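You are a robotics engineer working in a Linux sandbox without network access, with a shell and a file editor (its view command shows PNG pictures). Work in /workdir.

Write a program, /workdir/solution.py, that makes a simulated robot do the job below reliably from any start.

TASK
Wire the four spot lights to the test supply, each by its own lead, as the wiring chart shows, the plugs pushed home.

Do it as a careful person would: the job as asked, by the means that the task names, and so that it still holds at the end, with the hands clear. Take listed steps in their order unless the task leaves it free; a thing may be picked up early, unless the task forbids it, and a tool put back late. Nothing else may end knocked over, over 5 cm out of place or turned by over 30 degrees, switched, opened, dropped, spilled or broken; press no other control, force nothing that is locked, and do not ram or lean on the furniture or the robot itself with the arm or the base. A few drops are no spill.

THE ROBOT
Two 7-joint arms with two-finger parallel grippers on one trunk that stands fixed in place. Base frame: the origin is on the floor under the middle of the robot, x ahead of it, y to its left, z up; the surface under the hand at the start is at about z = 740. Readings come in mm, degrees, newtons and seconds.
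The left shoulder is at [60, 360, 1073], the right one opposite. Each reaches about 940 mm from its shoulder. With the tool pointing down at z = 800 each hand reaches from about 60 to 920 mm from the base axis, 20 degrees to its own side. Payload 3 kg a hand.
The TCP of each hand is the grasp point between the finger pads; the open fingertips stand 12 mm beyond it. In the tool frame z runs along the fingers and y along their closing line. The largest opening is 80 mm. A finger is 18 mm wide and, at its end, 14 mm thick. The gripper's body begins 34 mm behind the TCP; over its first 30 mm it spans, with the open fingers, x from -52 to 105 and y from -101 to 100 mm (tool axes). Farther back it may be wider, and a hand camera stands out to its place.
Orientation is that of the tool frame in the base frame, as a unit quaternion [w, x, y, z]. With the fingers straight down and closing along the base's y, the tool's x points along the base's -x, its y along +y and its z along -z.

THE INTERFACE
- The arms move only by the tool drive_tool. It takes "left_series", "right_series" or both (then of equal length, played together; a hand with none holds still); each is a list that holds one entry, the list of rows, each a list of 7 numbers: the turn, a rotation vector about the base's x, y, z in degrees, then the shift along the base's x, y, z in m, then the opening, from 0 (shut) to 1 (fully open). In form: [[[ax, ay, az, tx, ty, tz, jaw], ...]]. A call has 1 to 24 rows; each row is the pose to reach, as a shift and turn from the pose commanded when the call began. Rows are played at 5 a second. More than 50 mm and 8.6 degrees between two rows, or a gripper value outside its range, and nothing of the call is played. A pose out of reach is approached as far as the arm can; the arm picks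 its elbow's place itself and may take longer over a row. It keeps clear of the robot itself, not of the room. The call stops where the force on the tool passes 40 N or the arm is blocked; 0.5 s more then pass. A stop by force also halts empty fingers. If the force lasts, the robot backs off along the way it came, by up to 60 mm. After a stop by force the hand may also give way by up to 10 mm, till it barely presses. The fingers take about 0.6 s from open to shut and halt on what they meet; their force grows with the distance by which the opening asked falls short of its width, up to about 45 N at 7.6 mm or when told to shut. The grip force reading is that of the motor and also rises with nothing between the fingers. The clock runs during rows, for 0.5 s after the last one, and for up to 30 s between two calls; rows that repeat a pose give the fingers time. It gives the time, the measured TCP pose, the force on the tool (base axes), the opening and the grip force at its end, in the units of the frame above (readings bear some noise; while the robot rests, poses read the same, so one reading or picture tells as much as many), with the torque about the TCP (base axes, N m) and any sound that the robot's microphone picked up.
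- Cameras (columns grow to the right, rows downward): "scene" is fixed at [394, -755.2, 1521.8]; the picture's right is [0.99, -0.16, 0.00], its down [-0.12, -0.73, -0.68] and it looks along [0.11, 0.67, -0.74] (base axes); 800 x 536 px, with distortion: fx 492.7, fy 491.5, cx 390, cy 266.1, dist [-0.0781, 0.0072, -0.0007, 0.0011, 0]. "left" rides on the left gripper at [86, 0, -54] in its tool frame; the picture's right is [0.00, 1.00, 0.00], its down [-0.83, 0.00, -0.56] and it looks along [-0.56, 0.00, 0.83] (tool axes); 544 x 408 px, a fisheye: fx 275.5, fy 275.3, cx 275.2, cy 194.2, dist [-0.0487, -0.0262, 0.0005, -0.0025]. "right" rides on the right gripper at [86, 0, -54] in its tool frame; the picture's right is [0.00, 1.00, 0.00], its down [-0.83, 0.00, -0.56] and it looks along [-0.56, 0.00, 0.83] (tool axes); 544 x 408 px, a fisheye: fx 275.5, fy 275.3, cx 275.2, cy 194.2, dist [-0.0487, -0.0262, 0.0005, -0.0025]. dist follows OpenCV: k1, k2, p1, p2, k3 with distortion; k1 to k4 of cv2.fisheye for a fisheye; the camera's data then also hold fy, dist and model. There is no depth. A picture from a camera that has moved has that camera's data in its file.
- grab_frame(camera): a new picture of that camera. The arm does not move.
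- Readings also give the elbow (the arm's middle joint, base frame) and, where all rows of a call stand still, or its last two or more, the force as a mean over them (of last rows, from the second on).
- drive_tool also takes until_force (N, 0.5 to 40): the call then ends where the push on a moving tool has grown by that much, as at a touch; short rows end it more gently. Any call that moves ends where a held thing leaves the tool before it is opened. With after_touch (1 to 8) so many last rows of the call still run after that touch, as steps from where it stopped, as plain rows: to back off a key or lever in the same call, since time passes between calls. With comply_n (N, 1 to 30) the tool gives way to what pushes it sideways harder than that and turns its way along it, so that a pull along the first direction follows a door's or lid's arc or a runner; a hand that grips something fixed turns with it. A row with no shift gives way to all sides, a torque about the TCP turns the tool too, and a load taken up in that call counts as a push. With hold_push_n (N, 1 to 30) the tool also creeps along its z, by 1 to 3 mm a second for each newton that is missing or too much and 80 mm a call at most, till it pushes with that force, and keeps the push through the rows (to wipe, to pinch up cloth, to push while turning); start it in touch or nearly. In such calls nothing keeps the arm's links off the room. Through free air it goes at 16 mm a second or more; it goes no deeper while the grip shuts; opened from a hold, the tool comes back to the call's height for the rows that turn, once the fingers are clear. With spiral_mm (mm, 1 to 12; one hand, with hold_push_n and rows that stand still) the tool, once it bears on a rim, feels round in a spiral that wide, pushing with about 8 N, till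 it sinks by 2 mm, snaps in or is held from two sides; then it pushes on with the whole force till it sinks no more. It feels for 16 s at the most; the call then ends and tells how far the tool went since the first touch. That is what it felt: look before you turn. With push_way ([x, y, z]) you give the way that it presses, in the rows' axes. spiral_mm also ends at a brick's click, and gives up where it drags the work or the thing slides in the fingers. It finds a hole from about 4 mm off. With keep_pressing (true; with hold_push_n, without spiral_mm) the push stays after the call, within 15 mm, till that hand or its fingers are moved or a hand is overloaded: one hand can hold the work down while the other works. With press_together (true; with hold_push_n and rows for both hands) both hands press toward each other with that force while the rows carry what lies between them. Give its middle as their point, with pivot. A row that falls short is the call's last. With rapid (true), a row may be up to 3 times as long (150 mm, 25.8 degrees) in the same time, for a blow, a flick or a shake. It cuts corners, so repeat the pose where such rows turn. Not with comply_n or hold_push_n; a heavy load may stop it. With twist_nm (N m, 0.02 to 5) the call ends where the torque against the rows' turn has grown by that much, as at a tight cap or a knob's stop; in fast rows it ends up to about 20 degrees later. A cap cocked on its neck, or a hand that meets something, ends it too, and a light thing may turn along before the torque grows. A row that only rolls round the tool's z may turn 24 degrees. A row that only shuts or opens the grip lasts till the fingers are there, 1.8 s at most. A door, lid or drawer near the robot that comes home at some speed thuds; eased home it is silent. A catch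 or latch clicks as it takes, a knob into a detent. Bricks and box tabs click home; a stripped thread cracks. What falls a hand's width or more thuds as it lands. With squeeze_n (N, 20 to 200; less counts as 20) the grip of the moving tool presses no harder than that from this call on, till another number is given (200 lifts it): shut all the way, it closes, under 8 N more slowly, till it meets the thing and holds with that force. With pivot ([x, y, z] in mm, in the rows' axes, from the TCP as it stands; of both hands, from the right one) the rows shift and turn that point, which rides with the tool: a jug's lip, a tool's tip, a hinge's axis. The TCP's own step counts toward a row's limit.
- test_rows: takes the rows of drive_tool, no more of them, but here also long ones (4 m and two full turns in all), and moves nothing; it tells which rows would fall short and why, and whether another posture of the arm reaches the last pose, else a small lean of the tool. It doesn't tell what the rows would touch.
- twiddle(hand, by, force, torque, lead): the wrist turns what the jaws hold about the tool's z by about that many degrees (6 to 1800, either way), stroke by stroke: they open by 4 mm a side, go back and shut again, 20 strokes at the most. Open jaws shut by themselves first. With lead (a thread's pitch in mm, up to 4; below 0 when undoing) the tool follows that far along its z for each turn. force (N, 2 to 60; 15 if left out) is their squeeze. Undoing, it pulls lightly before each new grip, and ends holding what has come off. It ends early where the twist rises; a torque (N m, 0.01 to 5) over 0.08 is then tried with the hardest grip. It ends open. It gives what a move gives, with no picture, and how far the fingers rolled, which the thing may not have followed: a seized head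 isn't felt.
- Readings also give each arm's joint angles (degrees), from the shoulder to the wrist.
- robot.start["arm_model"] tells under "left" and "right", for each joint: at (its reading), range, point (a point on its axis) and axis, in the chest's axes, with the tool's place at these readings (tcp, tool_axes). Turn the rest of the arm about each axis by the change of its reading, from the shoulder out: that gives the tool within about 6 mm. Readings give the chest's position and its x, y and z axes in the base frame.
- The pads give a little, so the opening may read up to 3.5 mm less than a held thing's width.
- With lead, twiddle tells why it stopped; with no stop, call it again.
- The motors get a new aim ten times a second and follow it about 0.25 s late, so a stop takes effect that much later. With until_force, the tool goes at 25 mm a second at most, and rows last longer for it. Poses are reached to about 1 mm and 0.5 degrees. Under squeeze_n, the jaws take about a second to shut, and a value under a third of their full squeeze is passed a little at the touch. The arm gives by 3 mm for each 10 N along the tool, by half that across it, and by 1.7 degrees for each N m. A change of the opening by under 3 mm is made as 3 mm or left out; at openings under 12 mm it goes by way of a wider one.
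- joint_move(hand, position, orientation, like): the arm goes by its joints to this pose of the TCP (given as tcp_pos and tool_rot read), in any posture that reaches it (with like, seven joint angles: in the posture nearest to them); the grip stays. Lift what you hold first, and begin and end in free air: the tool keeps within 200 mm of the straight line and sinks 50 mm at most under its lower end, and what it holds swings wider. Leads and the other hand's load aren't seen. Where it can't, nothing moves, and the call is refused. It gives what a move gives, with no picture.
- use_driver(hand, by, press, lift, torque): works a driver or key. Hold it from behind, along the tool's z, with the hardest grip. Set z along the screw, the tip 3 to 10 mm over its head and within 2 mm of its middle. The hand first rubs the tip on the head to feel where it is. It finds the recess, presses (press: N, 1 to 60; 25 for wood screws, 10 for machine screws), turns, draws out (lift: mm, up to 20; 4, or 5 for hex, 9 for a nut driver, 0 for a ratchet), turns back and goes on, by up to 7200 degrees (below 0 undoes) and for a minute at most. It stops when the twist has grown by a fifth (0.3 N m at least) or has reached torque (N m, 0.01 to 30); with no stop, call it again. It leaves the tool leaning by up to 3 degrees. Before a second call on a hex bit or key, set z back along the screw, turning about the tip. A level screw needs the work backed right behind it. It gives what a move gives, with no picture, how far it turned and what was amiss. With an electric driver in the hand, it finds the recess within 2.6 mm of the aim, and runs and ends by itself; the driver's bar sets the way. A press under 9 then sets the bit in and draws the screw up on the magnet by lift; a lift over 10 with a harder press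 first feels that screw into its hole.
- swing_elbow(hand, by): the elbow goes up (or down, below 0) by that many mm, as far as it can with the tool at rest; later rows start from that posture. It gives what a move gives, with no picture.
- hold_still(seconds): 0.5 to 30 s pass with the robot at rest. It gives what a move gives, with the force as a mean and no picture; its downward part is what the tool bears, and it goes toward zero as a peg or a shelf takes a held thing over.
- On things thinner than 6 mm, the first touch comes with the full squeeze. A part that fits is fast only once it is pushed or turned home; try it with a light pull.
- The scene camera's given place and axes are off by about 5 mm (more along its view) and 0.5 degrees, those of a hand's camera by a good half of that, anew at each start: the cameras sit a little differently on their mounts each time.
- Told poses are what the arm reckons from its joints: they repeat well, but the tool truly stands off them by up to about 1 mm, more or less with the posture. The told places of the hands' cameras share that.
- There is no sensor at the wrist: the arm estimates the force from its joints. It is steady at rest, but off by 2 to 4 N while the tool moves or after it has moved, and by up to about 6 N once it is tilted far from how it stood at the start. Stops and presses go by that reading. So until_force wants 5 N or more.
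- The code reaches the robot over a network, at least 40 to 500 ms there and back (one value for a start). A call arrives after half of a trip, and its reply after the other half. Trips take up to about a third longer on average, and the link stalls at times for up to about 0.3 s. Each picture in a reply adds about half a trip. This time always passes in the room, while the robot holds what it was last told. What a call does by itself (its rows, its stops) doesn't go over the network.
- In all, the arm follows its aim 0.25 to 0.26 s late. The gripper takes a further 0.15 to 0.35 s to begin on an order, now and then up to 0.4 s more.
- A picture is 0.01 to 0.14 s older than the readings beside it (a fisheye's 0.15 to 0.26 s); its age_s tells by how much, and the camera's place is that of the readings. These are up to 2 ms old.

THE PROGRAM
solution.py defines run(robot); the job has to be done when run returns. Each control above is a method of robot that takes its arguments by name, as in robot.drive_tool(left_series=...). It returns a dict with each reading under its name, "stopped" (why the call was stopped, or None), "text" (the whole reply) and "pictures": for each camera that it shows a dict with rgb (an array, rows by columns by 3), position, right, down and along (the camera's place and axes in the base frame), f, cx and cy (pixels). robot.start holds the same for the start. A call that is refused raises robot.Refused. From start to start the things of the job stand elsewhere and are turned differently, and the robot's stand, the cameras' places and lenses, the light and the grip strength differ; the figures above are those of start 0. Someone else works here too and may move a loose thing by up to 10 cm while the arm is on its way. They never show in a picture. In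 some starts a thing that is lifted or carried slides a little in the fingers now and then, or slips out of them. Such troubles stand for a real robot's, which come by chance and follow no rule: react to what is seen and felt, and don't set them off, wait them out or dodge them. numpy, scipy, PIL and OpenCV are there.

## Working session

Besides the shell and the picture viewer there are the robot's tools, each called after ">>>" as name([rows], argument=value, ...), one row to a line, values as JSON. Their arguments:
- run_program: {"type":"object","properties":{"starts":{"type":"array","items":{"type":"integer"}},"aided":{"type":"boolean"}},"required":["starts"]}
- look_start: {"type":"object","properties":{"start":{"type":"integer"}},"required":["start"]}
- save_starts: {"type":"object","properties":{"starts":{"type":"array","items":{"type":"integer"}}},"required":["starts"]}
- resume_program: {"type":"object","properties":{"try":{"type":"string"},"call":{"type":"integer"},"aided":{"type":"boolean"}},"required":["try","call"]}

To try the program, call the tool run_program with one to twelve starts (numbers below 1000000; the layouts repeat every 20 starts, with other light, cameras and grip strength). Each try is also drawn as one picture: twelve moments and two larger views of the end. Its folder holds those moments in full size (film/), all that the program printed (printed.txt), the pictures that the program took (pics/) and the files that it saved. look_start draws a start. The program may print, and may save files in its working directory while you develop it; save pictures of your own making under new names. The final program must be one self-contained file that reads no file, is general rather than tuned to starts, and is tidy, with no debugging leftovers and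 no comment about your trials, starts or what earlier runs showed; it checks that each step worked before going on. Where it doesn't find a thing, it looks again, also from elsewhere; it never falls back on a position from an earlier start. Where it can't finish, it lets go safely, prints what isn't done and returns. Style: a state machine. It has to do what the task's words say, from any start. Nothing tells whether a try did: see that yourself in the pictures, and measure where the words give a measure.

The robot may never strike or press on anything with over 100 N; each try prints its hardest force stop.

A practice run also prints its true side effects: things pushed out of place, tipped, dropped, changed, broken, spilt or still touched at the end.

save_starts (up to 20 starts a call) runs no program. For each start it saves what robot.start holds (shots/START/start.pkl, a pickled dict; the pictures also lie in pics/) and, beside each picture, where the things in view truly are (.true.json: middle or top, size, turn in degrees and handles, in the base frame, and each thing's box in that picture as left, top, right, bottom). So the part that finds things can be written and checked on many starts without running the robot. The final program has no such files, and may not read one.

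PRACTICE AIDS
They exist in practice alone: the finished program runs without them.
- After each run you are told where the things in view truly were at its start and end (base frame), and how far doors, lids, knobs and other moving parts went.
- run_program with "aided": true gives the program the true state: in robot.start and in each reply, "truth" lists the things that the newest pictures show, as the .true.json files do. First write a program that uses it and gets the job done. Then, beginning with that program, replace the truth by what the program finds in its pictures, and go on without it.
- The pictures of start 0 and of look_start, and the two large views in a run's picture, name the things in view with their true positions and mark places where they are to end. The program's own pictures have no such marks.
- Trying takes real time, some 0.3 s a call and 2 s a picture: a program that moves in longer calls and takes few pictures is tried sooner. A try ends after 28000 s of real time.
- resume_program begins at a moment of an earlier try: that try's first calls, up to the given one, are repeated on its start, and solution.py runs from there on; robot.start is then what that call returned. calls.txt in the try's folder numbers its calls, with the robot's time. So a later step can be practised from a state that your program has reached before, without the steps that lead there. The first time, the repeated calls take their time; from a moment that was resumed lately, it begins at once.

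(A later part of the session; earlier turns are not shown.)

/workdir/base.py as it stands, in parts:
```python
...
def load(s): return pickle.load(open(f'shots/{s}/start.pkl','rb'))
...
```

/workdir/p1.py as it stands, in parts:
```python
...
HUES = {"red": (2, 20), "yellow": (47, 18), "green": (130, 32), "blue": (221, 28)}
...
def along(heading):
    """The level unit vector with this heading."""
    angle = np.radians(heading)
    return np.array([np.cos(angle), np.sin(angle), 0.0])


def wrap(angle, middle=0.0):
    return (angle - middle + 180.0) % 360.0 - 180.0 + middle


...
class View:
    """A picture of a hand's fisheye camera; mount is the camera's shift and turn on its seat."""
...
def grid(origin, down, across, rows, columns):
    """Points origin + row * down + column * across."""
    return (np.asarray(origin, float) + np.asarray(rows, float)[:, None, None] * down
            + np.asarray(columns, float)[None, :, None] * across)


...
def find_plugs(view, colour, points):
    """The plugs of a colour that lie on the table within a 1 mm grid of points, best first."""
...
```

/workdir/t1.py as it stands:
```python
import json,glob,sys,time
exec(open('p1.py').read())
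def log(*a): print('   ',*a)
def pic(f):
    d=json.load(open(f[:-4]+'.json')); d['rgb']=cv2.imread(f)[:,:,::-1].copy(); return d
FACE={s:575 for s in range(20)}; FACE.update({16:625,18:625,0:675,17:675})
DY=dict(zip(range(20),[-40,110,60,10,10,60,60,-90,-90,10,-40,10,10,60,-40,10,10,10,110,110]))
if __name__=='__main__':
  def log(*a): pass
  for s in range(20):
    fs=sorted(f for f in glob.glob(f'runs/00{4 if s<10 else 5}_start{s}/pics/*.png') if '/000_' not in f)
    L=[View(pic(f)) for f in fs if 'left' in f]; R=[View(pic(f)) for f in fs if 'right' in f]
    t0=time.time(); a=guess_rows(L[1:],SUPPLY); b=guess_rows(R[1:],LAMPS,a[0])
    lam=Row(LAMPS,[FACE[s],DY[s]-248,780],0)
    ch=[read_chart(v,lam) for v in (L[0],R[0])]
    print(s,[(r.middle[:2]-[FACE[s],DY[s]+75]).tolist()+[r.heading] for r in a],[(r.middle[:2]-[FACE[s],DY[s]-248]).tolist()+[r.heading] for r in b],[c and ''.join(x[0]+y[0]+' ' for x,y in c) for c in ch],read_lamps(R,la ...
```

```bash
cd /workdir
for d in runs/010_*; do echo $d; grep -v '^  ' $d/log.txt | tr -s ' ' | cut -c1-200 | grep -v '^chart\|^ *[0-9-]'; done | head -70; grep -h unwind runs/010_start2[01]/log.txt; cat > t2.py <<'E'
from t1 import *
import pickle
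def log(*a): pass
def V(f):
    d=pickle.load(open(f,'rb')); return View(d['picture'],d['mount']),d
if __name__=='__main__':
  E=[]
  for dname in sorted(glob.glob('runs/010_*')):
    s=int(dname.split('start')[1])%20
    for n in (8,17):
        v,d=V(f'{dname}/v{n:03d}.pkl'); t0=time.time(); o=[]
        pts=grid([FACE[s],DY[s]+300,750],-along(0),-along(90),np.arange(380),np.arange(920))
        for c in HUES:
            T=[np.array(t['centre']) for t in d['truth'] if t['name']==c+' plug']
            for p in find_plugs(v,c,pts):
                e=min((t-p.centre for t in T),key=np.linalg.norm,default=np.ones(3)*99)
                own=(p.centre[1]>DY[s]-130)==(n==8)
                o.append('%s%s(%.0f,%.0f|%d|%.2f)'%('' if own else '*',c[0],e[0],e[1],wrap(p.heading),p.misfit))
        print(s,n,' '.join(o),'%.1fs'%(time.time()-t0))
E
python3 t2.py
```

```text
runs/010_start20
calibrate 20 [5 5 5 5] [ 3.8300e+00 2.8200e+00 -3.0800e+00 1.2000e-01 1.2000e-01 1.4000e-01
calibrate 19 [4 5 5 5] [ 2.2000e-01 1.0200e+00 4.8800e+00 9.0000e-02 2.2000e-01 -5.0000e-02
finishes [[127, 102, 55], [151, 154, 162], [113, 116, 127], [31, 31, 34]]
finishes [[123, 123, 125], [55, 53, 54], [66, 53, 21], [61, 62, 61]]
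lamps None
runs/010_start21
calibrate 20 [5 5 5 5] [-2.7100e+00 1.6800e+00 -2.4000e-01 -9.0000e-02 1.4000e-01 -8.0000e-02
calibrate 19 [4 5 5 5] [ 1.0700e+00 1.0000e+00 -5.7800e+00 1.3000e-01 1.5000e-01 -1.1000e-01
finishes [[179, 145, 82], [213, 215, 226], [160, 164, 182], [49, 51, 56]]
finishes [[115, 114, 114], [40, 40, 42], [82, 68, 34], [74, 75, 77]]
lamps ['white', 'black', 'gold', 'silver']
runs/010_start22
calibrate 20 [5 5 5 5] [ 1.2500e+00 1.9000e-01 -2.0000e-02 -2.0000e-02 2.9000e-01 -1.9000e-01
calibrate 19 [3 5 5 5] [ 3.9000e-01 1.7600e+00 1.2800e+00 3.4000e-01 -4.0000e-02 3.7000e-01
finishes [[137, 110, 60], [165, 168, 175], [123, 127, 139], [36, 37, 40]]
finishes [[104, 106, 105], [38, 37, 38], [71, 58, 24], [65, 67, 68]]
lamps ['white', 'black', 'gold', 'silver']
runs/010_start23
calibrate 20 [5 5 5 5] [ 3.7900e+00 -6.9000e-01 6.8700e+00 -2.2000e-01 2.5000e-01 -1.2000e-01
calibrate 19 [4 5 5 5] [-6.4000e-01 2.3500e+00 -9.6000e+00 -1.0000e-02 -1.0000e-01 3.2000e-01
finishes [[158, 127, 70], [187, 191, 200], [143, 148, 161], [45, 46, 50]]
finishes [[102, 102, 103], [41, 41, 42], [83, 72, 32], [77, 78, 78]]
lamps ['white', 'black', 'gold', 'silver']
runs/010_start24
calibrate 19 [4 4 5 4] [-2.1900e+00 -6.4000e-01 3.5800e+00 -2.7000e-01 -5.0000e-02 -2.2000e-01
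calibrate 19 [2 5 5 5] [ 2.5000e-01 2.0000e-02 3.6000e-01 5.0000e-02 -4.3000e-01 1.2000e-01
finishes [[157, 125, 68], [186, 188, 198], [138, 141, 156], [39, 40, 44]]
finishes [[123, 122, 119], [59, 61, 48], [85, 71, 29], [70, 73, 73]]
lamps ['white', 'black', 'gold', 'silver']
runs/010_start25
calibrate 20 [5 5 5 5] [ 6.7000e-01 -4.6000e-01 -3.8000e+00 1.8000e-01 2.4000e-01 -1.2000e-01
calibrate 19 [4 5 5 5] [ 1.7300e+00 7.5000e-01 -1.0100e+00 -5.0000e-02 -2.1000e-01 3.6000e-01
finishes [[154, 124, 69], [181, 184, 193], [133, 137, 151], [37, 39, 44]]
finishes [[120, 117, 119], [53, 53, 47], [85, 71, 37], [73, 74, 75]]
lamps ['white', 'black', 'gold', 'silver']
runs/010_start27
calibrate 20 [5 5 5 5] [ 3.2000e-01 2.5800e+00 2.3100e+00 9.0000e-02 4.0000e-02 -1.4000e-01
calibrate 19 [4 5 5 5] [ 4.4000e-01 1.1900e+00 -4.3900e+00 1.0000e-01 -1.5000e-01 1.0000e-01
finishes [[177, 142, 78], [205, 207, 218], [148, 153, 168], [41, 43, 47]]
finishes [[154, 153, 160], [42, 42, 43], [92, 79, 35], [79, 82, 84]]
lamps ['white', 'black', 'gold', 'silver']
runs/010_start28
calibrate 20 [5 5 5 5] [ 5.5000e-01 -1.1000e-01 3.6000e-01 -3.0000e-02 -1.0000e-02 1.2000e-01
calibrate 19 [4 5 5 5] [ 2.8200e+00 8.7000e-01 3.9100e+00 -1.3000e-01 -1.2000e-01 -3.1000e-01
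finishes [[149, 119, 65], [178, 179, 189], [132, 136, 150], [37, 39, 42]]
finishes [[144, 143, 147], [33, 34, 35], [83, 67, 26], [72, 76, 76]]
lamps ['white', 'black', 'gold', 'silver']
runs/010_start31
calibrate 20 [5 5 5 4] [-1.4100e+00 3.9000e-01 -2.7700e+00 9.0000e-02 2.0000e-01 3.0000e-02
calibrate 19 [4 5 5 5] [ 1.2100e+00 -1.7300e+00 1.3800e+00 3.0000e-02 -7.0000e-02 -4.0000e-02
finishes [[157, 125, 69], [182, 184, 194], [136, 140, 153], [39, 40, 43]]
finishes [[93, 94, 90], [40, 40, 37], [83, 77, 44], [75, 77, 77]]
lamps ['white', 'black', 'gold', 'silver']
runs/010_start37
calibrate 20 [5 5 4 4] [-1.7000e-01 9.8000e-01 2.8000e+00 -1.0000e-02 2.0000e-01 -4.5000e-01
calibrate 19 [3 4 5 5] [ 4.3000e-01 -2.1200e+00 -1.3700e+00 2.0000e-02 -1.0000e-01 3.4000e-01
finishes [[134, 108, 58], [161, 163, 172], [120, 124, 136], [34, 35, 40]]
finishes [[121, 120, 122], [35, 36, 35], [96, 83, 56], [66, 69, 67]]
lamps ['white', 'black', 'gold', 'silver']
  .r t61 [505.4, -388.7, 930.5] h-89.9 t20.0 F [0, 0, 0] g 80.0 j [-18, -3, 19, 146, -30, 41, -66] unwind  
0 8 r(0,-1|91|0.16) y(1,0|84|0.15) g(-1,-1|94|0.14) b(-1,-0|84|0.16) 1.6s
0 17 r(-1,-1|-90|0.17) y(0,1|-96|0.16) g(-1,-1|-85|0.15) b(-1,-1|-93|0.17) 1.3s
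1 8 r(1,1|95|0.19) y(1,-0|88|0.15) g(1,-1|97|0.14) b(-0,-0|96|0.16) 1.2s
1 17 r(-2,0|-82|0.14) y(-0,-2|-94|0.17) g(-1,-0|-83|0.14) 1.1s
2 8 r(1,-0|88|0.14) y(1,-1|86|0.15) g(-1,1|76|0.14) b(-0,-1|85|0.16) 1.6s
2 17 r(-0,1|-93|0.15) y(-0,-1|-96|0.17) g(-1,1|-101|0.15) b(-2,-1|-93|0.17) 1.4s
3 8 r(-1,2|75|0.17) y(1,0|82|0.15) g(1,1|105|0.14) b(0,1|86|0.15) 1.8s
3 17 r(-1,1|-103|0.15) y(-1,1|-100|0.14) g(-2,0|-74|0.15) b(-1,-0|-94|0.19) 1.2s
4 8 r(-1,3|94|0.20) y(-1,1|89|0.14) b(-1,-1|85|0.16) 1.4s
4 17 r(-2,-0|-84|0.15) y(-1,-3|-91|0.17) g(-2,-0|-88|0.16) b(-3,-2|-83|0.14) 1.7s
5 8 y(1,1|89|0.14) g(1,1|98|0.15) b(-1,1|85|0.17) 1.2s
5 17 r(1,1|-104|0.14) y(-0,-1|-93|0.15) g(-1,-2|-83|0.21) b(-2,0|-94|0.16) 1.3s
7 8 r(0,2|96|0.15) y(1,-0|94|0.14) g(0,1|97|0.14) b(0,0|103|0.15) 1.3s
7 17 r(0,2|-90|0.14) y(-284,-15|-84|0.05) y(1,1|-88|0.16) g(0,1|-85|0.17) b(0,1|-75|0.15) 1.6s
8 8 r(1,-1|101|0.15) y(1,2|82|0.19) g(-1,1|80|0.17) b(-0,0|86|0.15) 1.7s
8 17 r(1,-2|-80|0.19) y(-217,-177|-95|0.06) y(-0,2|-95|0.15) g(-2,0|-93|0.16) b(-1,-1|-90|0.15) 2.0s
11 8 r(0,0|96|0.15) y(1,-0|83|0.14) g(0,-1|102|0.14) b(-1,-1|81|0.16) 1.5s
11 17 r(-0,1|-84|0.15) y(-299,-37|-104|0.03) y(-291,-51|75|0.06) y(-0,1|-101|0.15) g(-1,-0|-75|0.15) b(-1,0|-93|0.15) 1.9s
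17 8 r(-2,1|102|0.16) y(-1,1|103|0.16) g(-2,-1|89|0.16) b(-2,-1|93|0.15) 1.1s
17 17 r(-1,1|-77|0.15) y(-1,0|-78|0.15) g(-2,1|-87|0.15) b(-3,1|-83|0.20) 0.7s
```

```bash
cd /workdir && ls && cat p1.py
```

```text
base.py
build.py
c1.py
c2.py
c3.py
dbg.py
e1.py
k1.py
lg.sh
m1.py
mont.py
mot.py
mot2.py
p1.py
p2.py
pics
runs
s1.py
shots
solution.py
start0
t1.py
t2.py
tile.py
v
"""Wire four spot lights to the test supply as the wiring chart shows.

The left hand serves the supply and the right hand the lamps, one at a time.
Lengths are in mm and angles in degrees, in the robot's base frame.
"""
from collections import namedtuple
from functools import cached_property
from itertools import product

import cv2
import numpy as np
from scipy.optimize import least_squares
from scipy.spatial.transform import Rotation

UP = np.array([0.0, 0.0, 1.0])
TABLE_Z = 740.0
SOCKET_Z = TABLE_Z + 40.0

# A plug is a square bar with a pin in front and a strain relief behind.
PLUG_HALF = np.array([14.0, 7.0, 7.0])
PIN_LENGTH = 10.0
RELIEF_LENGTH = 10.0
RELIEF_RADIUS = 3.4
LYING_Z = TABLE_Z + PLUG_HALF[2]

# Hue of each lead and its tolerance.
HUES = {"red": (2, 20), "yellow": (47, 18), "green": (130, 32), "blue": (221, 28)}

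# Per row of sockets: their pitch, and the housing's overhang, depth and height.
Housing = namedtuple("Housing", "pitch overhang depth height")
SUPPLY = Housing(50.0, 38.0, 130.0, 90.0)
LAMPS = Housing(82.0, 30.0, 60.0, 116.0)

PLUG_MISFIT = 0.35
CORNERS = np.array(list(product((-1, 1), repeat=3)), float)


def along(heading):
    """The level unit vector with this heading."""
    angle = np.radians(heading)
    return np.array([np.cos(angle), np.sin(angle), 0.0])


def wrap(angle, middle=0.0):
    return (angle - middle + 180.0) % 360.0 - 180.0 + middle


def attitude(heading, pitch=0.0):
    """Axes whose x points along the heading, raised by the pitch."""
    return Rotation.from_euler("ZY", [heading, -pitch], degrees=True).as_matrix()


def ramp(value, low, high):
    return np.clip((value - low) / (high - low), 0.0, 1.0)


def blur(image, sigma):
    return cv2.GaussianBlur(np.asarray(image, np.float32), (0, 0), sigma)


class Row:
    """Four sockets in a line. Plugs go in along the heading; socket 0 is the leftmost."""

    def __init__(self, housing, middle, heading):
        self.housing = housing
        self.middle = np.array(middle, float)
        self.heading = float(heading)
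        self.inward = along(heading)
        self.left = along(heading + 90.0)
        self.offsets = housing.pitch * np.array([1.5, 0.5, -0.5, -1.5])
        self.sockets = self.middle + self.offsets[:, None] * self.left

    def point(self, out, left, z):
        """The point so far out from the face and left of the middle, at height z."""
        place = self.middle - out * self.inward + left * self.left
        return np.array([place[0], place[1], z])

    def local(self, points):
        """The inverse of point()."""
        rel = np.asarray(points, float) - self.middle
        return -rel @ self.inward, rel @ self.left, rel[..., 2] + self.middle[2]


class View:
    """A picture of a hand's fisheye camera; mount is the camera's shift and turn on its seat."""

    def __init__(self, picture, mount=(0.0,) * 6):
        self.picture = picture
        u, _, vt = np.linalg.svd(np.array([picture[k] for k in ("right", "down", "along")], float).T)
        self.origin = np.array(picture["position"], float) + u @ vt @ np.asarray(mount[:3])
        self.axes = u @ vt @ Rotation.from_rotvec(mount[3:], degrees=True).as_matrix()
        self.focal = np.array([picture["f"], picture.get("fy", picture["f"])])
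        self.centre = np.array([picture["cx"], picture["cy"]])

    def project(self, points):
        q = (np.asarray(points, float) - self.origin) @ self.axes
        radius = np.hypot(q[..., 0], q[..., 1]) + 1e-9
        angle = np.arctan2(radius, q[..., 2])
        bent = angle * np.polyval([*self.picture["dist"][3::-1], 1.0], angle ** 2)
        bent = np.where(angle < 1.1, bent, 9.0)
        return q[..., :2] * (bent / radius)[..., None] * self.focal + self.centre

    def sample(self, image, points, outside=0.0):
        """The image's values at a 2-D grid of points in space."""
        pixels = self.project(points).astype(np.float32)
        return cv2.remap(image, pixels[..., 0], pixels[..., 1], cv2.INTER_LINEAR, borderValue=(outside,) * 4)

    @cached_property
    def rgb(self):
        """The picture, smoothed, with the grey of the room made neutral and brought to 100."""
        image = blur(self.picture["rgb"], 0.7)
        some = image[::4, ::4].reshape(-1, 3)
        some = some[some.min(1) > 0.6 * np.percentile(some.min(1), 70)]
        cast = np.median(some / some.mean(1, keepdims=True), axis=0)
        return (image * (100.0 / np.median(some) / cast)).astype(np.float32)

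    @cached_property
    def grey(self):
        return np.asarray(self.picture["rgb"], np.float32).mean(2)

    @cached_property
    def colours(self):
        """For each lead, how surely each pixel has its colour, from 0 to 1."""
        hue = cv2.cvtColor(self.rgb, cv2.COLOR_RGB2HSV)[..., 0]
        top = self.rgb.max(2)
        vivid = ramp((top - self.rgb.min(2)) / (top + 14.0), 0.17, 0.37)
        return {name: (vivid * ramp(abs(wrap(hue - mid)), width + 6, width)).astype(np.float32)
                for name, (mid, width) in HUES.items()}


# ---------------------------------------------------------------- sockets

def grid(origin, down, across, rows, columns):
    """Points origin + row * down + column * across."""
    return (np.asarray(origin, float) + np.asarray(rows, float)[:, None, None] * down
            + np.asarray(columns, float)[None, :, None] * across)


def dark_spots(view, points):
    """How much each point looks like a dark hole in a plain upright face."""
    image = np.log(blur(view.grey, 0.5) + 8.0)
    around = np.array([view.sample(image, points + 6.5 * np.array([0.0, np.cos(a), np.sin(a)]), np.nan)
                       for a in np.arange(8) * np.pi / 4])
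    contrast = around.min(0) - view.sample(image, points, np.nan) - 0.5 * np.ptp(around, axis=0)
    return np.clip(np.nan_to_num(contrast), 0.0, 0.4)


def guess_rows(views, housing, taken=None):
    """The likeliest places of a row of sockets, best first."""
    xs, ys = np.arange(430.0, 820.0), np.arange(-680.0, 480.0)
    points = grid(SOCKET_Z * UP, along(0), along(90), xs, ys)
    spots = sum(cv2.dilate(dark_spots(view, points), np.ones((7, 5), np.uint8)) for view in views)
    spots = np.sqrt(blur(spots, 2.0))
    if taken is not None:
        spots[abs(taken.local(points)[1]) < taken.offsets[0] + taken.housing.overhang] = 0.0
    headings = np.arange(-16.0, 16.5, 1.0)
    scores = np.array([sum(np.roll(spots, np.round(-s[:2]).astype(int), (0, 1))
                           for s in Row(housing, np.zeros(3), heading).sockets) for heading in headings])
    rows = []
    for _ in range(2):
        k, i, j = np.unravel_index(scores.argmax(), scores.shape)
        if scores[k, i, j] > 0.8:
            rows.append(Row(housing, points[i, j], headings[k]))
        scores[:, max(i - 25, 0):i + 25, max(j - 25, 0):j + 25] = 0.0
    return rows


def spot_socket(view, row, place, reach):
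    """The pixel of the socket near a place, seen as a dark disc or a light ring, or None."""
    step, half = 1.0 / 3.0, 20
    radius = np.hypot(*np.meshgrid(*[np.arange(-half, half + 1) * step] * 2))
    count = int(reach / step) + half
    ticks = np.arange(-count, count + 1) * step
    patch = view.sample(view.grey, grid(place, UP, row.left, ticks, ticks), np.nan)
    if np.isnan(patch).any():
        return None
    match = np.maximum(*[cv2.matchTemplate(blur(patch, 1.0), blur(shape, 1.8), cv2.TM_CCOEFF_NORMED)
                         for shape in (radius > 3.3, abs(radius - 3.7) < 0.6)])
    _, best, _, (j, i) = cv2.minMaxLoc(match)
    if best < 0.7 or min(i, j) == 0 or max(i, j) == len(match) - 1:
        return None
    weight = np.maximum(match[i - 1:i + 2, j - 1:j + 2] - match[i - 1:i + 2, j - 1:j + 2].min(), 1e-6)
    di, dj = [weight.sum(axis) @ [-step, 0.0, step] / weight.sum() for axis in (1, 0)]
    return view.project(place + (ticks[i + half] + di) * UP + (ticks[j + half] + dj) * row.left)


def calibrate(pictures, row):
    """Fit the row and the camera's mount to the sockets seen from several sides; None if they disagree."""
    state = np.r_[np.zeros(6), row.middle, row.heading]
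    for reach in (13.0, 4.0):
        seen = []
        for picture in pictures:
            view = View(picture, state[:6])
            pixels = [spot_socket(view, row, place, reach) for place in row.sockets]
            seen += [(picture, k, pixel) for k, pixel in enumerate(pixels) if pixel is not None]
        if len(seen) < 10:
            return None

        def misfit(trial):
            sockets = Row(row.housing, trial[6:9], trial[9]).sockets
            errors = [(View(picture, trial[:6]).project(sockets[k]) - pixel) / 0.7 for picture, k, pixel in seen]
            return np.concatenate([*errors, trial[:3] / 3.0, trial[3:6] / 0.35, [trial[8] - SOCKET_Z]])

        fit = least_squares(misfit, state, loss="cauchy", f_scale=2.0)
        state = fit.x
        row = Row(row.housing, state[6:9], state[9])
    good = np.hypot(*fit.fun[:2 * len(seen)].reshape(-1, 2).T) < 2.5
    counts = np.bincount([k for (_, k, _), ok in zip(seen, good) if ok], minlength=4)
    log("calibrate", len(seen), counts, state.round(2), np.sqrt(np.mean(fit.fun[:2 * len(seen)] ** 2)).round(2))  #DBG
    return (row, state[:6]) if counts.min() >= 2 and counts.sum() >= 10 else None


# ---------------------------------------------------------------- chart and lamps

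def name_finishes(shades):
    """Which of four RGB shades is gold, black, silver and white; None if that is unclear."""
    shades = np.array(shades, float)
    warmth = (shades[:, 0] - shades[:, 2]) / (shades.max(1) + 14.0)
    gold = int(warmth.argmax())
    light = shades.mean(1)
    black, silver, white = [k for k in np.argsort(light) if k != gold]
    log("finishes", shades.round().astype(int).tolist())  #DBG
    if warmth[gold] < 0.25 or light[silver] < 1.15 * light[black] or light[white] < 1.08 * light[silver]:
        return None
    names = {gold: "gold", black: "black", silver: "silver", white: "white"}
    return [names[k] for k in range(4)]


def read_lamps(views, lamps):
    """The finish of each lamp, from the left, told by its rim and its face."""
    turn = np.array([along(a) for a in np.arange(0, 360, 10)])
    shades = []
    for offset in lamps.offsets:
        rim = lamps.point(-30.0, offset, TABLE_Z + LAMPS.height + 1.0) + 27.0 * turn[None]
        face = grid(lamps.point(0.0, offset, TABLE_Z), UP, lamps.left, np.arange(22, 34, 2), np.arange(-18, 19, 3))
        shades.append(np.mean([np.nanmedian([np.median(view.sample(view.rgb, part, np.nan).reshape(-1, 3), 0)
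                                             for view in views], axis=0) for part in (rim, face)], axis=0))
    return name_finishes(shades) if np.isfinite(shades).all() else None


def find_bar(mask):
    """The left and right end (column, row) of the longest thin level bar in a mask, or None."""
    count, labels, stats, _ = cv2.connectedComponentsWithStats(mask.astype(np.uint8))
    for label in 1 + np.argsort(-stats[1:count, cv2.CC_STAT_WIDTH])[:3]:
        part = labels == label
        thickness = part.sum(0)
        columns = np.flatnonzero((thickness > 0) & (thickness < 1.7 * np.median(thickness[thickness > 0])))
        if len(columns) > 80 and np.median(thickness[columns]) < 0.16 * len(columns):
            rows = np.arange(len(part)) @ part[:, columns] / thickness[columns]
            line = np.polyfit(columns, rows, 1)
            if np.std(rows - np.polyval(line, columns)) < 2.0:
                return np.array([[c, np.polyval(line, c)] for c in columns[[0, -1]]])
    return None


def read_chart(view, lamps):
    """For outputs A to D, the lead's colour and the lamp's finish; None if the chart is not read.

    Each line of the chart is a bar in the lead's colour that ends at a swatch of the lamp's finish.
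    """
    points = grid(lamps.point(-215.0, 500.0, 1080.0), -UP, -lamps.left, np.arange(300), np.arange(750))
    image = view.sample(view.rgb, points)
    lines = []
    for colour, sure in view.colours.items():
        bar = find_bar(view.sample(sure, points) > 0.4)
        if bar is None:
            return None
        swatch = bar[1] + 0.13 * (bar[1] - bar[0])
        shade = np.median(cv2.getRectSubPix(image, (11, 11), tuple(map(float, swatch))).reshape(-1, 3), 0)
        lines.append((bar[:, 1].mean(), colour, shade, np.ptp(bar[:, 0])))
    heights, colours, shades, lengths = zip(*sorted(lines, key=lambda line: line[0]))
    finishes = name_finishes(shades)
    if finishes is None or np.diff(heights).min() < 15 or min(lengths) < 0.7 * max(lengths):
        return None
    return list(zip(colours, finishes))


# ---------------------------------------------------------------- plugs

Plug = namedtuple("Plug", "colour centre heading misfit")


def outline_distance(view, pixels, centre, axes):
    """How far each pixel lies outside the outline of a plug's body and relief, in mm at the plug."""
    scale = view.focal[0] / np.linalg.norm(centre - view.origin)
    corners = view.project(centre + (CORNERS * (PLUG_HALF - 0.4)) @ axes.T)
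    hull = corners[cv2.convexHull(corners.astype(np.float32), returnPoints=False)[:, 0]]
    edges = np.roll(hull, -1, axis=0) - hull
    normals = edges[:, ::-1] * [1.0, -1.0] / (np.linalg.norm(edges, axis=1, keepdims=True) + 1e-9)
    body = (pixels @ normals.T - (hull * normals).sum(1)).max(1)
    root, end = view.project(centre - np.outer([PLUG_HALF[0], PLUG_HALF[0] + RELIEF_LENGTH], axes[:, 0]))
    share = np.clip((pixels - root) @ (end - root) / ((end - root) @ (end - root) + 1e-9), 0.0, 1.0)
    relief = np.linalg.norm(pixels - root - share[:, None] * (end - root), axis=1)
    return np.minimum(body / scale, relief / scale - RELIEF_RADIUS + 0.6 * share)


def foreign(view, colour):
    """How surely each pixel shows another lead than this one."""
    return np.max([sure for name, sure in view.colours.items() if name != colour], axis=0)


def fit_outline(view, colour, place, spread):
    """Fit a plug to the pixels of its colour; place(offsets) gives its centre and axes.

    Returns the offsets, each expected within its spread, and the share of the outline that is amiss.
    """
    centre, axes = place(np.zeros(len(spread)))
    scale = view.focal[0] / np.linalg.norm(centre - view.origin)
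    stride = max(1, int(scale / 1.3))
    height, width = view.grey.shape
    middle = np.round(view.project(centre)).astype(int)
    ticks = np.arange(-int(36 * scale), int(36 * scale) + 1, stride)
    pixels = middle + np.stack(np.meshgrid(ticks, ticks), -1).reshape(-1, 2)
    pixels = pixels[((pixels >= 0) & (pixels < [width, height])).all(1)]
    pixels = pixels[outline_distance(view, pixels, centre, axes) < 9.0]
    if len(pixels) < 100:
        return np.zeros(len(spread)), 1.0
    own = view.colours[colour][pixels[:, 1], pixels[:, 0]]
    weight = 1.0 - 0.9 * blur(foreign(view, colour), 1.0)[pixels[:, 1], pixels[:, 0]]

    def drawn(state):
        distance = outline_distance(view, pixels, *place(state[1:])) - state[0] / scale
        return 0.5 - 0.5 * np.tanh(distance / max(0.7, 1.0 / scale)), distance

    def errors(state):
        return np.r_[weight * (drawn(state)[0] - own) * stride / scale, state / np.r_[1.0, spread]]

    state = least_squares(errors, np.zeros(len(spread) + 1), diff_step=None, xtol=1e-3, ftol=1e-4, max_nfev=30).x
    model, distance = drawn(state)
    return state[1:], (weight * abs(model - own))[distance < 4.0].sum() / (model.sum() + 1e-6)


def fit_lying(view, colour, centre, heading):
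    def place(offsets):
        return np.array([centre[0] + offsets[0], centre[1] + offsets[1], LYING_Z]), attitude(heading + offsets[2])

    offsets, misfit = fit_outline(view, colour, place, [8.0, 8.0, 30.0])
    return Plug(colour, place(offsets)[0], heading + offsets[2], misfit)


def find_plugs(view, colour, points):
    """The plugs of a colour that lie on the table within a 1 mm grid of points, best first."""
    own = view.sample(view.colours[colour], points)
    mass = blur(own, 4.0)
    mass *= 1.0 + 0.7 * (mass > 0.35) * blur(view.sample(foreign(view, colour), points), 4.0)
    mass[blur(own, 14.0) > 0.7] = 0.0
    plugs = []
    for _ in range(5):
        i, j = np.unravel_index(mass.argmax(), mass.shape)
        if mass[i, j] < 0.7:
            break
        cv2.circle(mass, (int(j), int(i)), 18, 0.0, -1)

        def filled(heading):
            bar = grid(points[i, j], along(heading), along(heading + 90), np.arange(-14, 15, 2), np.arange(-5, 6, 2))
            return view.sample(view.colours[colour], bar).sum()

        heading = max(range(0, 180, 10), key=filled)
        first = fit_lying(view, colour, points[i, j], heading)
        if first.misfit < 0.6:
            plug = min((fit_lying(view, colour, first.centre, first.heading + turn) for turn in (0, 180)),
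                       key=lambda fit: fit.misfit)
            if plug.misfit < PLUG_MISFIT and all(np.linalg.norm(plug.centre - p.centre) > 12 for p in plugs):
                plugs.append(plug)
    return sorted(plugs, key=lambda plug: plug.misfit)
```

```bash
cd /workdir && cat p2.py && cat e1.py && cat dbg.py && cat build.py
```

```text
# ---------------------------------------------------------------- hands

class Setback(Exception):
    """A step did not work out."""


# The tool's place, the heading of its camera side, and how far its fingers lean that way.
Pose = namedtuple("Pose", "position heading tilt")


def tool_axes(pose):
    return attitude(pose.heading, pose.tilt) * [1.0, -1.0, -1.0]


def shifted(pose, shift):
    return pose._replace(position=pose.position + shift)


def between(start, end, step):
    """Poses from start (left out) to end, at most a step and 7.5 degrees apart."""
    turn = np.hypot(end.heading - start.heading, end.tilt - start.tilt)
    count = max(1, int(np.ceil(max(np.linalg.norm(end.position - start.position) / step, turn / 7.5))))
    return [Pose(*(a + (b - a) * k / count for a, b in zip(start, end))) for k in range(1, count + 1)]


class Hand:
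    """One arm with its gripper and camera. side is +1 for the left and -1 for the right."""

    def __init__(self, robot, name):
        self.robot = robot
        self.name = name
        self.side = 1 if name == "left" else -1
        self.mount = np.zeros(6)
        self.opening = 80.0
        self.take(robot.start)

    def take(self, reply):
        """Take over the readings of a reply."""
        self.reply = reply
        self.position = np.array(reply[self.name + "_tcp_pos"], float)
        self.axes = Rotation.from_quat(np.roll(reply[self.name + "_tool_rot"], -1)).as_matrix()
        self.aim = self.position, Rotation.from_matrix(self.axes)
        self.gap = reply[self.name + "_finger_gap"]
        self.joints = np.array(reply[self.name + "_joint angles"], float)
        heading = wrap(np.degrees(np.arctan2(self.axes[0, 1], -self.axes[1, 1])), 110.0 * self.side)
        self.pose = Pose(self.position, heading, np.degrees(np.arcsin(self.axes[2, 0])))

    def heard(self, sound):
        return any(sound in line for line in self.reply["text"].splitlines() if line.startswith("heard"))

    def is_at(self, pose):
        askew = Rotation.from_matrix(self.axes.T @ tool_axes(pose)).magnitude()
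        return np.linalg.norm(self.position - pose.position) < 3.5 and askew < np.radians(2.5)

    def drive(self, rows, **options):
        rows = [[*map(float, row), float(self.opening / 80.0)] for row in rows]
        self.take(self.robot.drive_tool(**{self.name + "_series": [rows]}, **options))
        trace(self, options)  #DBG

    def move(self, *stations, step=40.0, **options):
        """Go through the stations; tells whether the last one was reached without a stop."""
        path = [pose for start, end in zip((self.pose, *stations), stations) for pose in between(start, end, step)]
        for first in range(0, len(path), 24):
            part = path[first:first + 24]
            place, turn = self.aim
            self.drive([[*(Rotation.from_matrix(tool_axes(pose)) * turn.inv()).as_rotvec(degrees=True),
                         *(pose.position - place) / 1000.0] for pose in part], **options)
            if self.reply["stopped"] or not self.is_at(part[-1]):
                return False
            self.aim = (self.position + part[-1].position) / 2.0, self.aim[1]
        return True

    def go(self, *stations, **options):
        if not self.move(*stations, **options):
            raise Setback(f"the {self.name} hand did not get through")

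    def grip(self, opening):
        """Set the fingers' opening with the tool at rest."""
        self.opening = opening
        aim = self.aim
        self.drive([[0.0] * 6] * 2)
        if not self.reply["stopped"]:
            self.aim = aim

    def unwind(self):
        """High in free air, bring a wound-up shoulder or wrist back to the plain elbow-up posture."""
        offset = self.position - [60.0, 360.0 * self.side, 0.0]
        swing = -self.side * np.degrees(np.arctan2(offset[1], offset[0]))
        if max(abs(self.joints[0] - swing), abs(self.joints[2])) < 30.0 and abs(self.joints[4]) < 70.0:
            return
        like = [swing, 0.0, 0.0, 145.0, 0.0, 40.0, swing + self.side * self.pose.heading - 180.0]
        try:
            self.take(self.robot.joint_move(hand=self.name, position=self.position.tolist(), like=list(map(float, like)),
                                            orientation=list(self.reply[self.name + "_tool_rot"])))
            trace(self, "unwind")  #DBG
        except self.robot.Refused:
            log("unwind refused")  #DBG
            pass

    def look(self):
        reply = self.robot.grab_frame(camera=self.name)
        shot(self, reply)  #DBG
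        return View(reply["pictures"][self.name], self.mount)

def run(robot):
    left,right=Hand(robot,'left'),Hand(robot,'right')
    park=lambda h: Pose(np.array([400.,420. if h.side>0 else -560.,1000.]),90.*h.side,10.)
    right.go(park(right)); rows={}
    for hand,housing,ys in ((left,SUPPLY,(40,170)),(right,LAMPS,(-330,-200))):
        s=hand.side; views=[]
        for y in ys:
            hand.go(Pose(np.array([480.,y,920.]),180.*s,-10.)); views.append(hand.look())
        row=guess_rows(views,housing,rows.get('left'))[0]
        w=row.offsets[0]*0.45; pics=[]
        if s<0:
            hand.go(Pose(row.point(95,140,1020),-180.,-40.)); chart=hand.look()
            hand.go(Pose(row.point(90,w,920),-180.,-15.))
        for out,left_,z,head,tilt in ((70,-s*w,860,180,-15),(70,s*w,860,180,-15),(135,0,880,90,15),(135,s*w,835,0,30),(135,-s*w,835,0,30)):
            p=Pose(row.point(out,left_,z),row.heading+s*head,tilt)
            if head==90: hand.go(hand.pose._replace(position=row.point(135,s*w,880)))
            hand.go(p); pics.append(hand.look().picture)
        row,hand.mount=calibrate(pics,row); rows[hand.name]=row
        if s<0:
            log('chart',read_chart(View(chart.picture,hand.mount),row))
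            log('lamps',read_lamps([View(v.picture,hand.mount) for v in views+[chart]],row))
        hand.go(Pose(row.point(170,s*(30 if s>0 else 100),930),s*90.,20.)); hand.unwind(); hand.look()
        hand.go(park(hand)); hand.unwind()
import time as _time, pickle as _pickle
_T0=_time.time(); _N=[0]; TRUTH={}
def log(*a):
    with open('log.txt','a') as f: print(*a,file=f)
def trace(h,o):
    r=h.reply; st=r['stopped']
    if st: st='TOUCH' if 'as much as was asked' in st else st[:110]
    ex=[l for l in r['text'].split('\n') if l.startswith(('heard','the '))]
    log('  .%s t%.0f'%(h.name[0],r['t']),h.position.round(1).tolist(),'h%.1f t%.1f'%h.pose[1:],'F',np.round(r[h.name+'_force']).astype(int).tolist(),'g',h.gap,'j',h.joints.round().astype(int).tolist(),o or '',st or '',ex or '')
def shot(h,r):
    _N[0]+=1; p=r['pictures'][h.name]; T=r.get('truth')
    if T is not None:
        T=T['things'] if isinstance(T,dict) else T; TRUTH['now']=[t for t in T if 'plug' in t['name']]
    with open('v%03d.pkl'%_N[0],'wb') as f: _pickle.dump(dict(picture=p,mount=h.mount,hand=h.name,pos=h.position,axes=h.axes,gap=h.gap,truth=T),f)
    log('  shot',_N[0],h.name)
def near_truth(colour,c):
    P=[t for t in TRUTH.get('now',[]) if t['name'].startswith(colour)]
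    if not P: return ''
    t=min(P,key=lambda t:np.linalg.norm(np.array(t['centre'])-c)); return 'TRUE-est %s tilt %s'%((np.array(t['centre'])-c).round(1).tolist(),t['tilt'])
import sys
dbg=len(sys.argv)>1 and sys.argv[1]=='dbg'
parts=sys.argv[2:] or ['p1.py','p2.py','p3.py']
s=''.join(open(f).read() for f in parts)
if dbg: s+='\n\n'+open('dbg.py').read()
else: s=''.join(l for l in s.splitlines(True) if '#DBG' not in l)
open('solution.py','w').write(s); compile(s,'solution.py','exec'); print(len(s.splitlines()),'lines')
```

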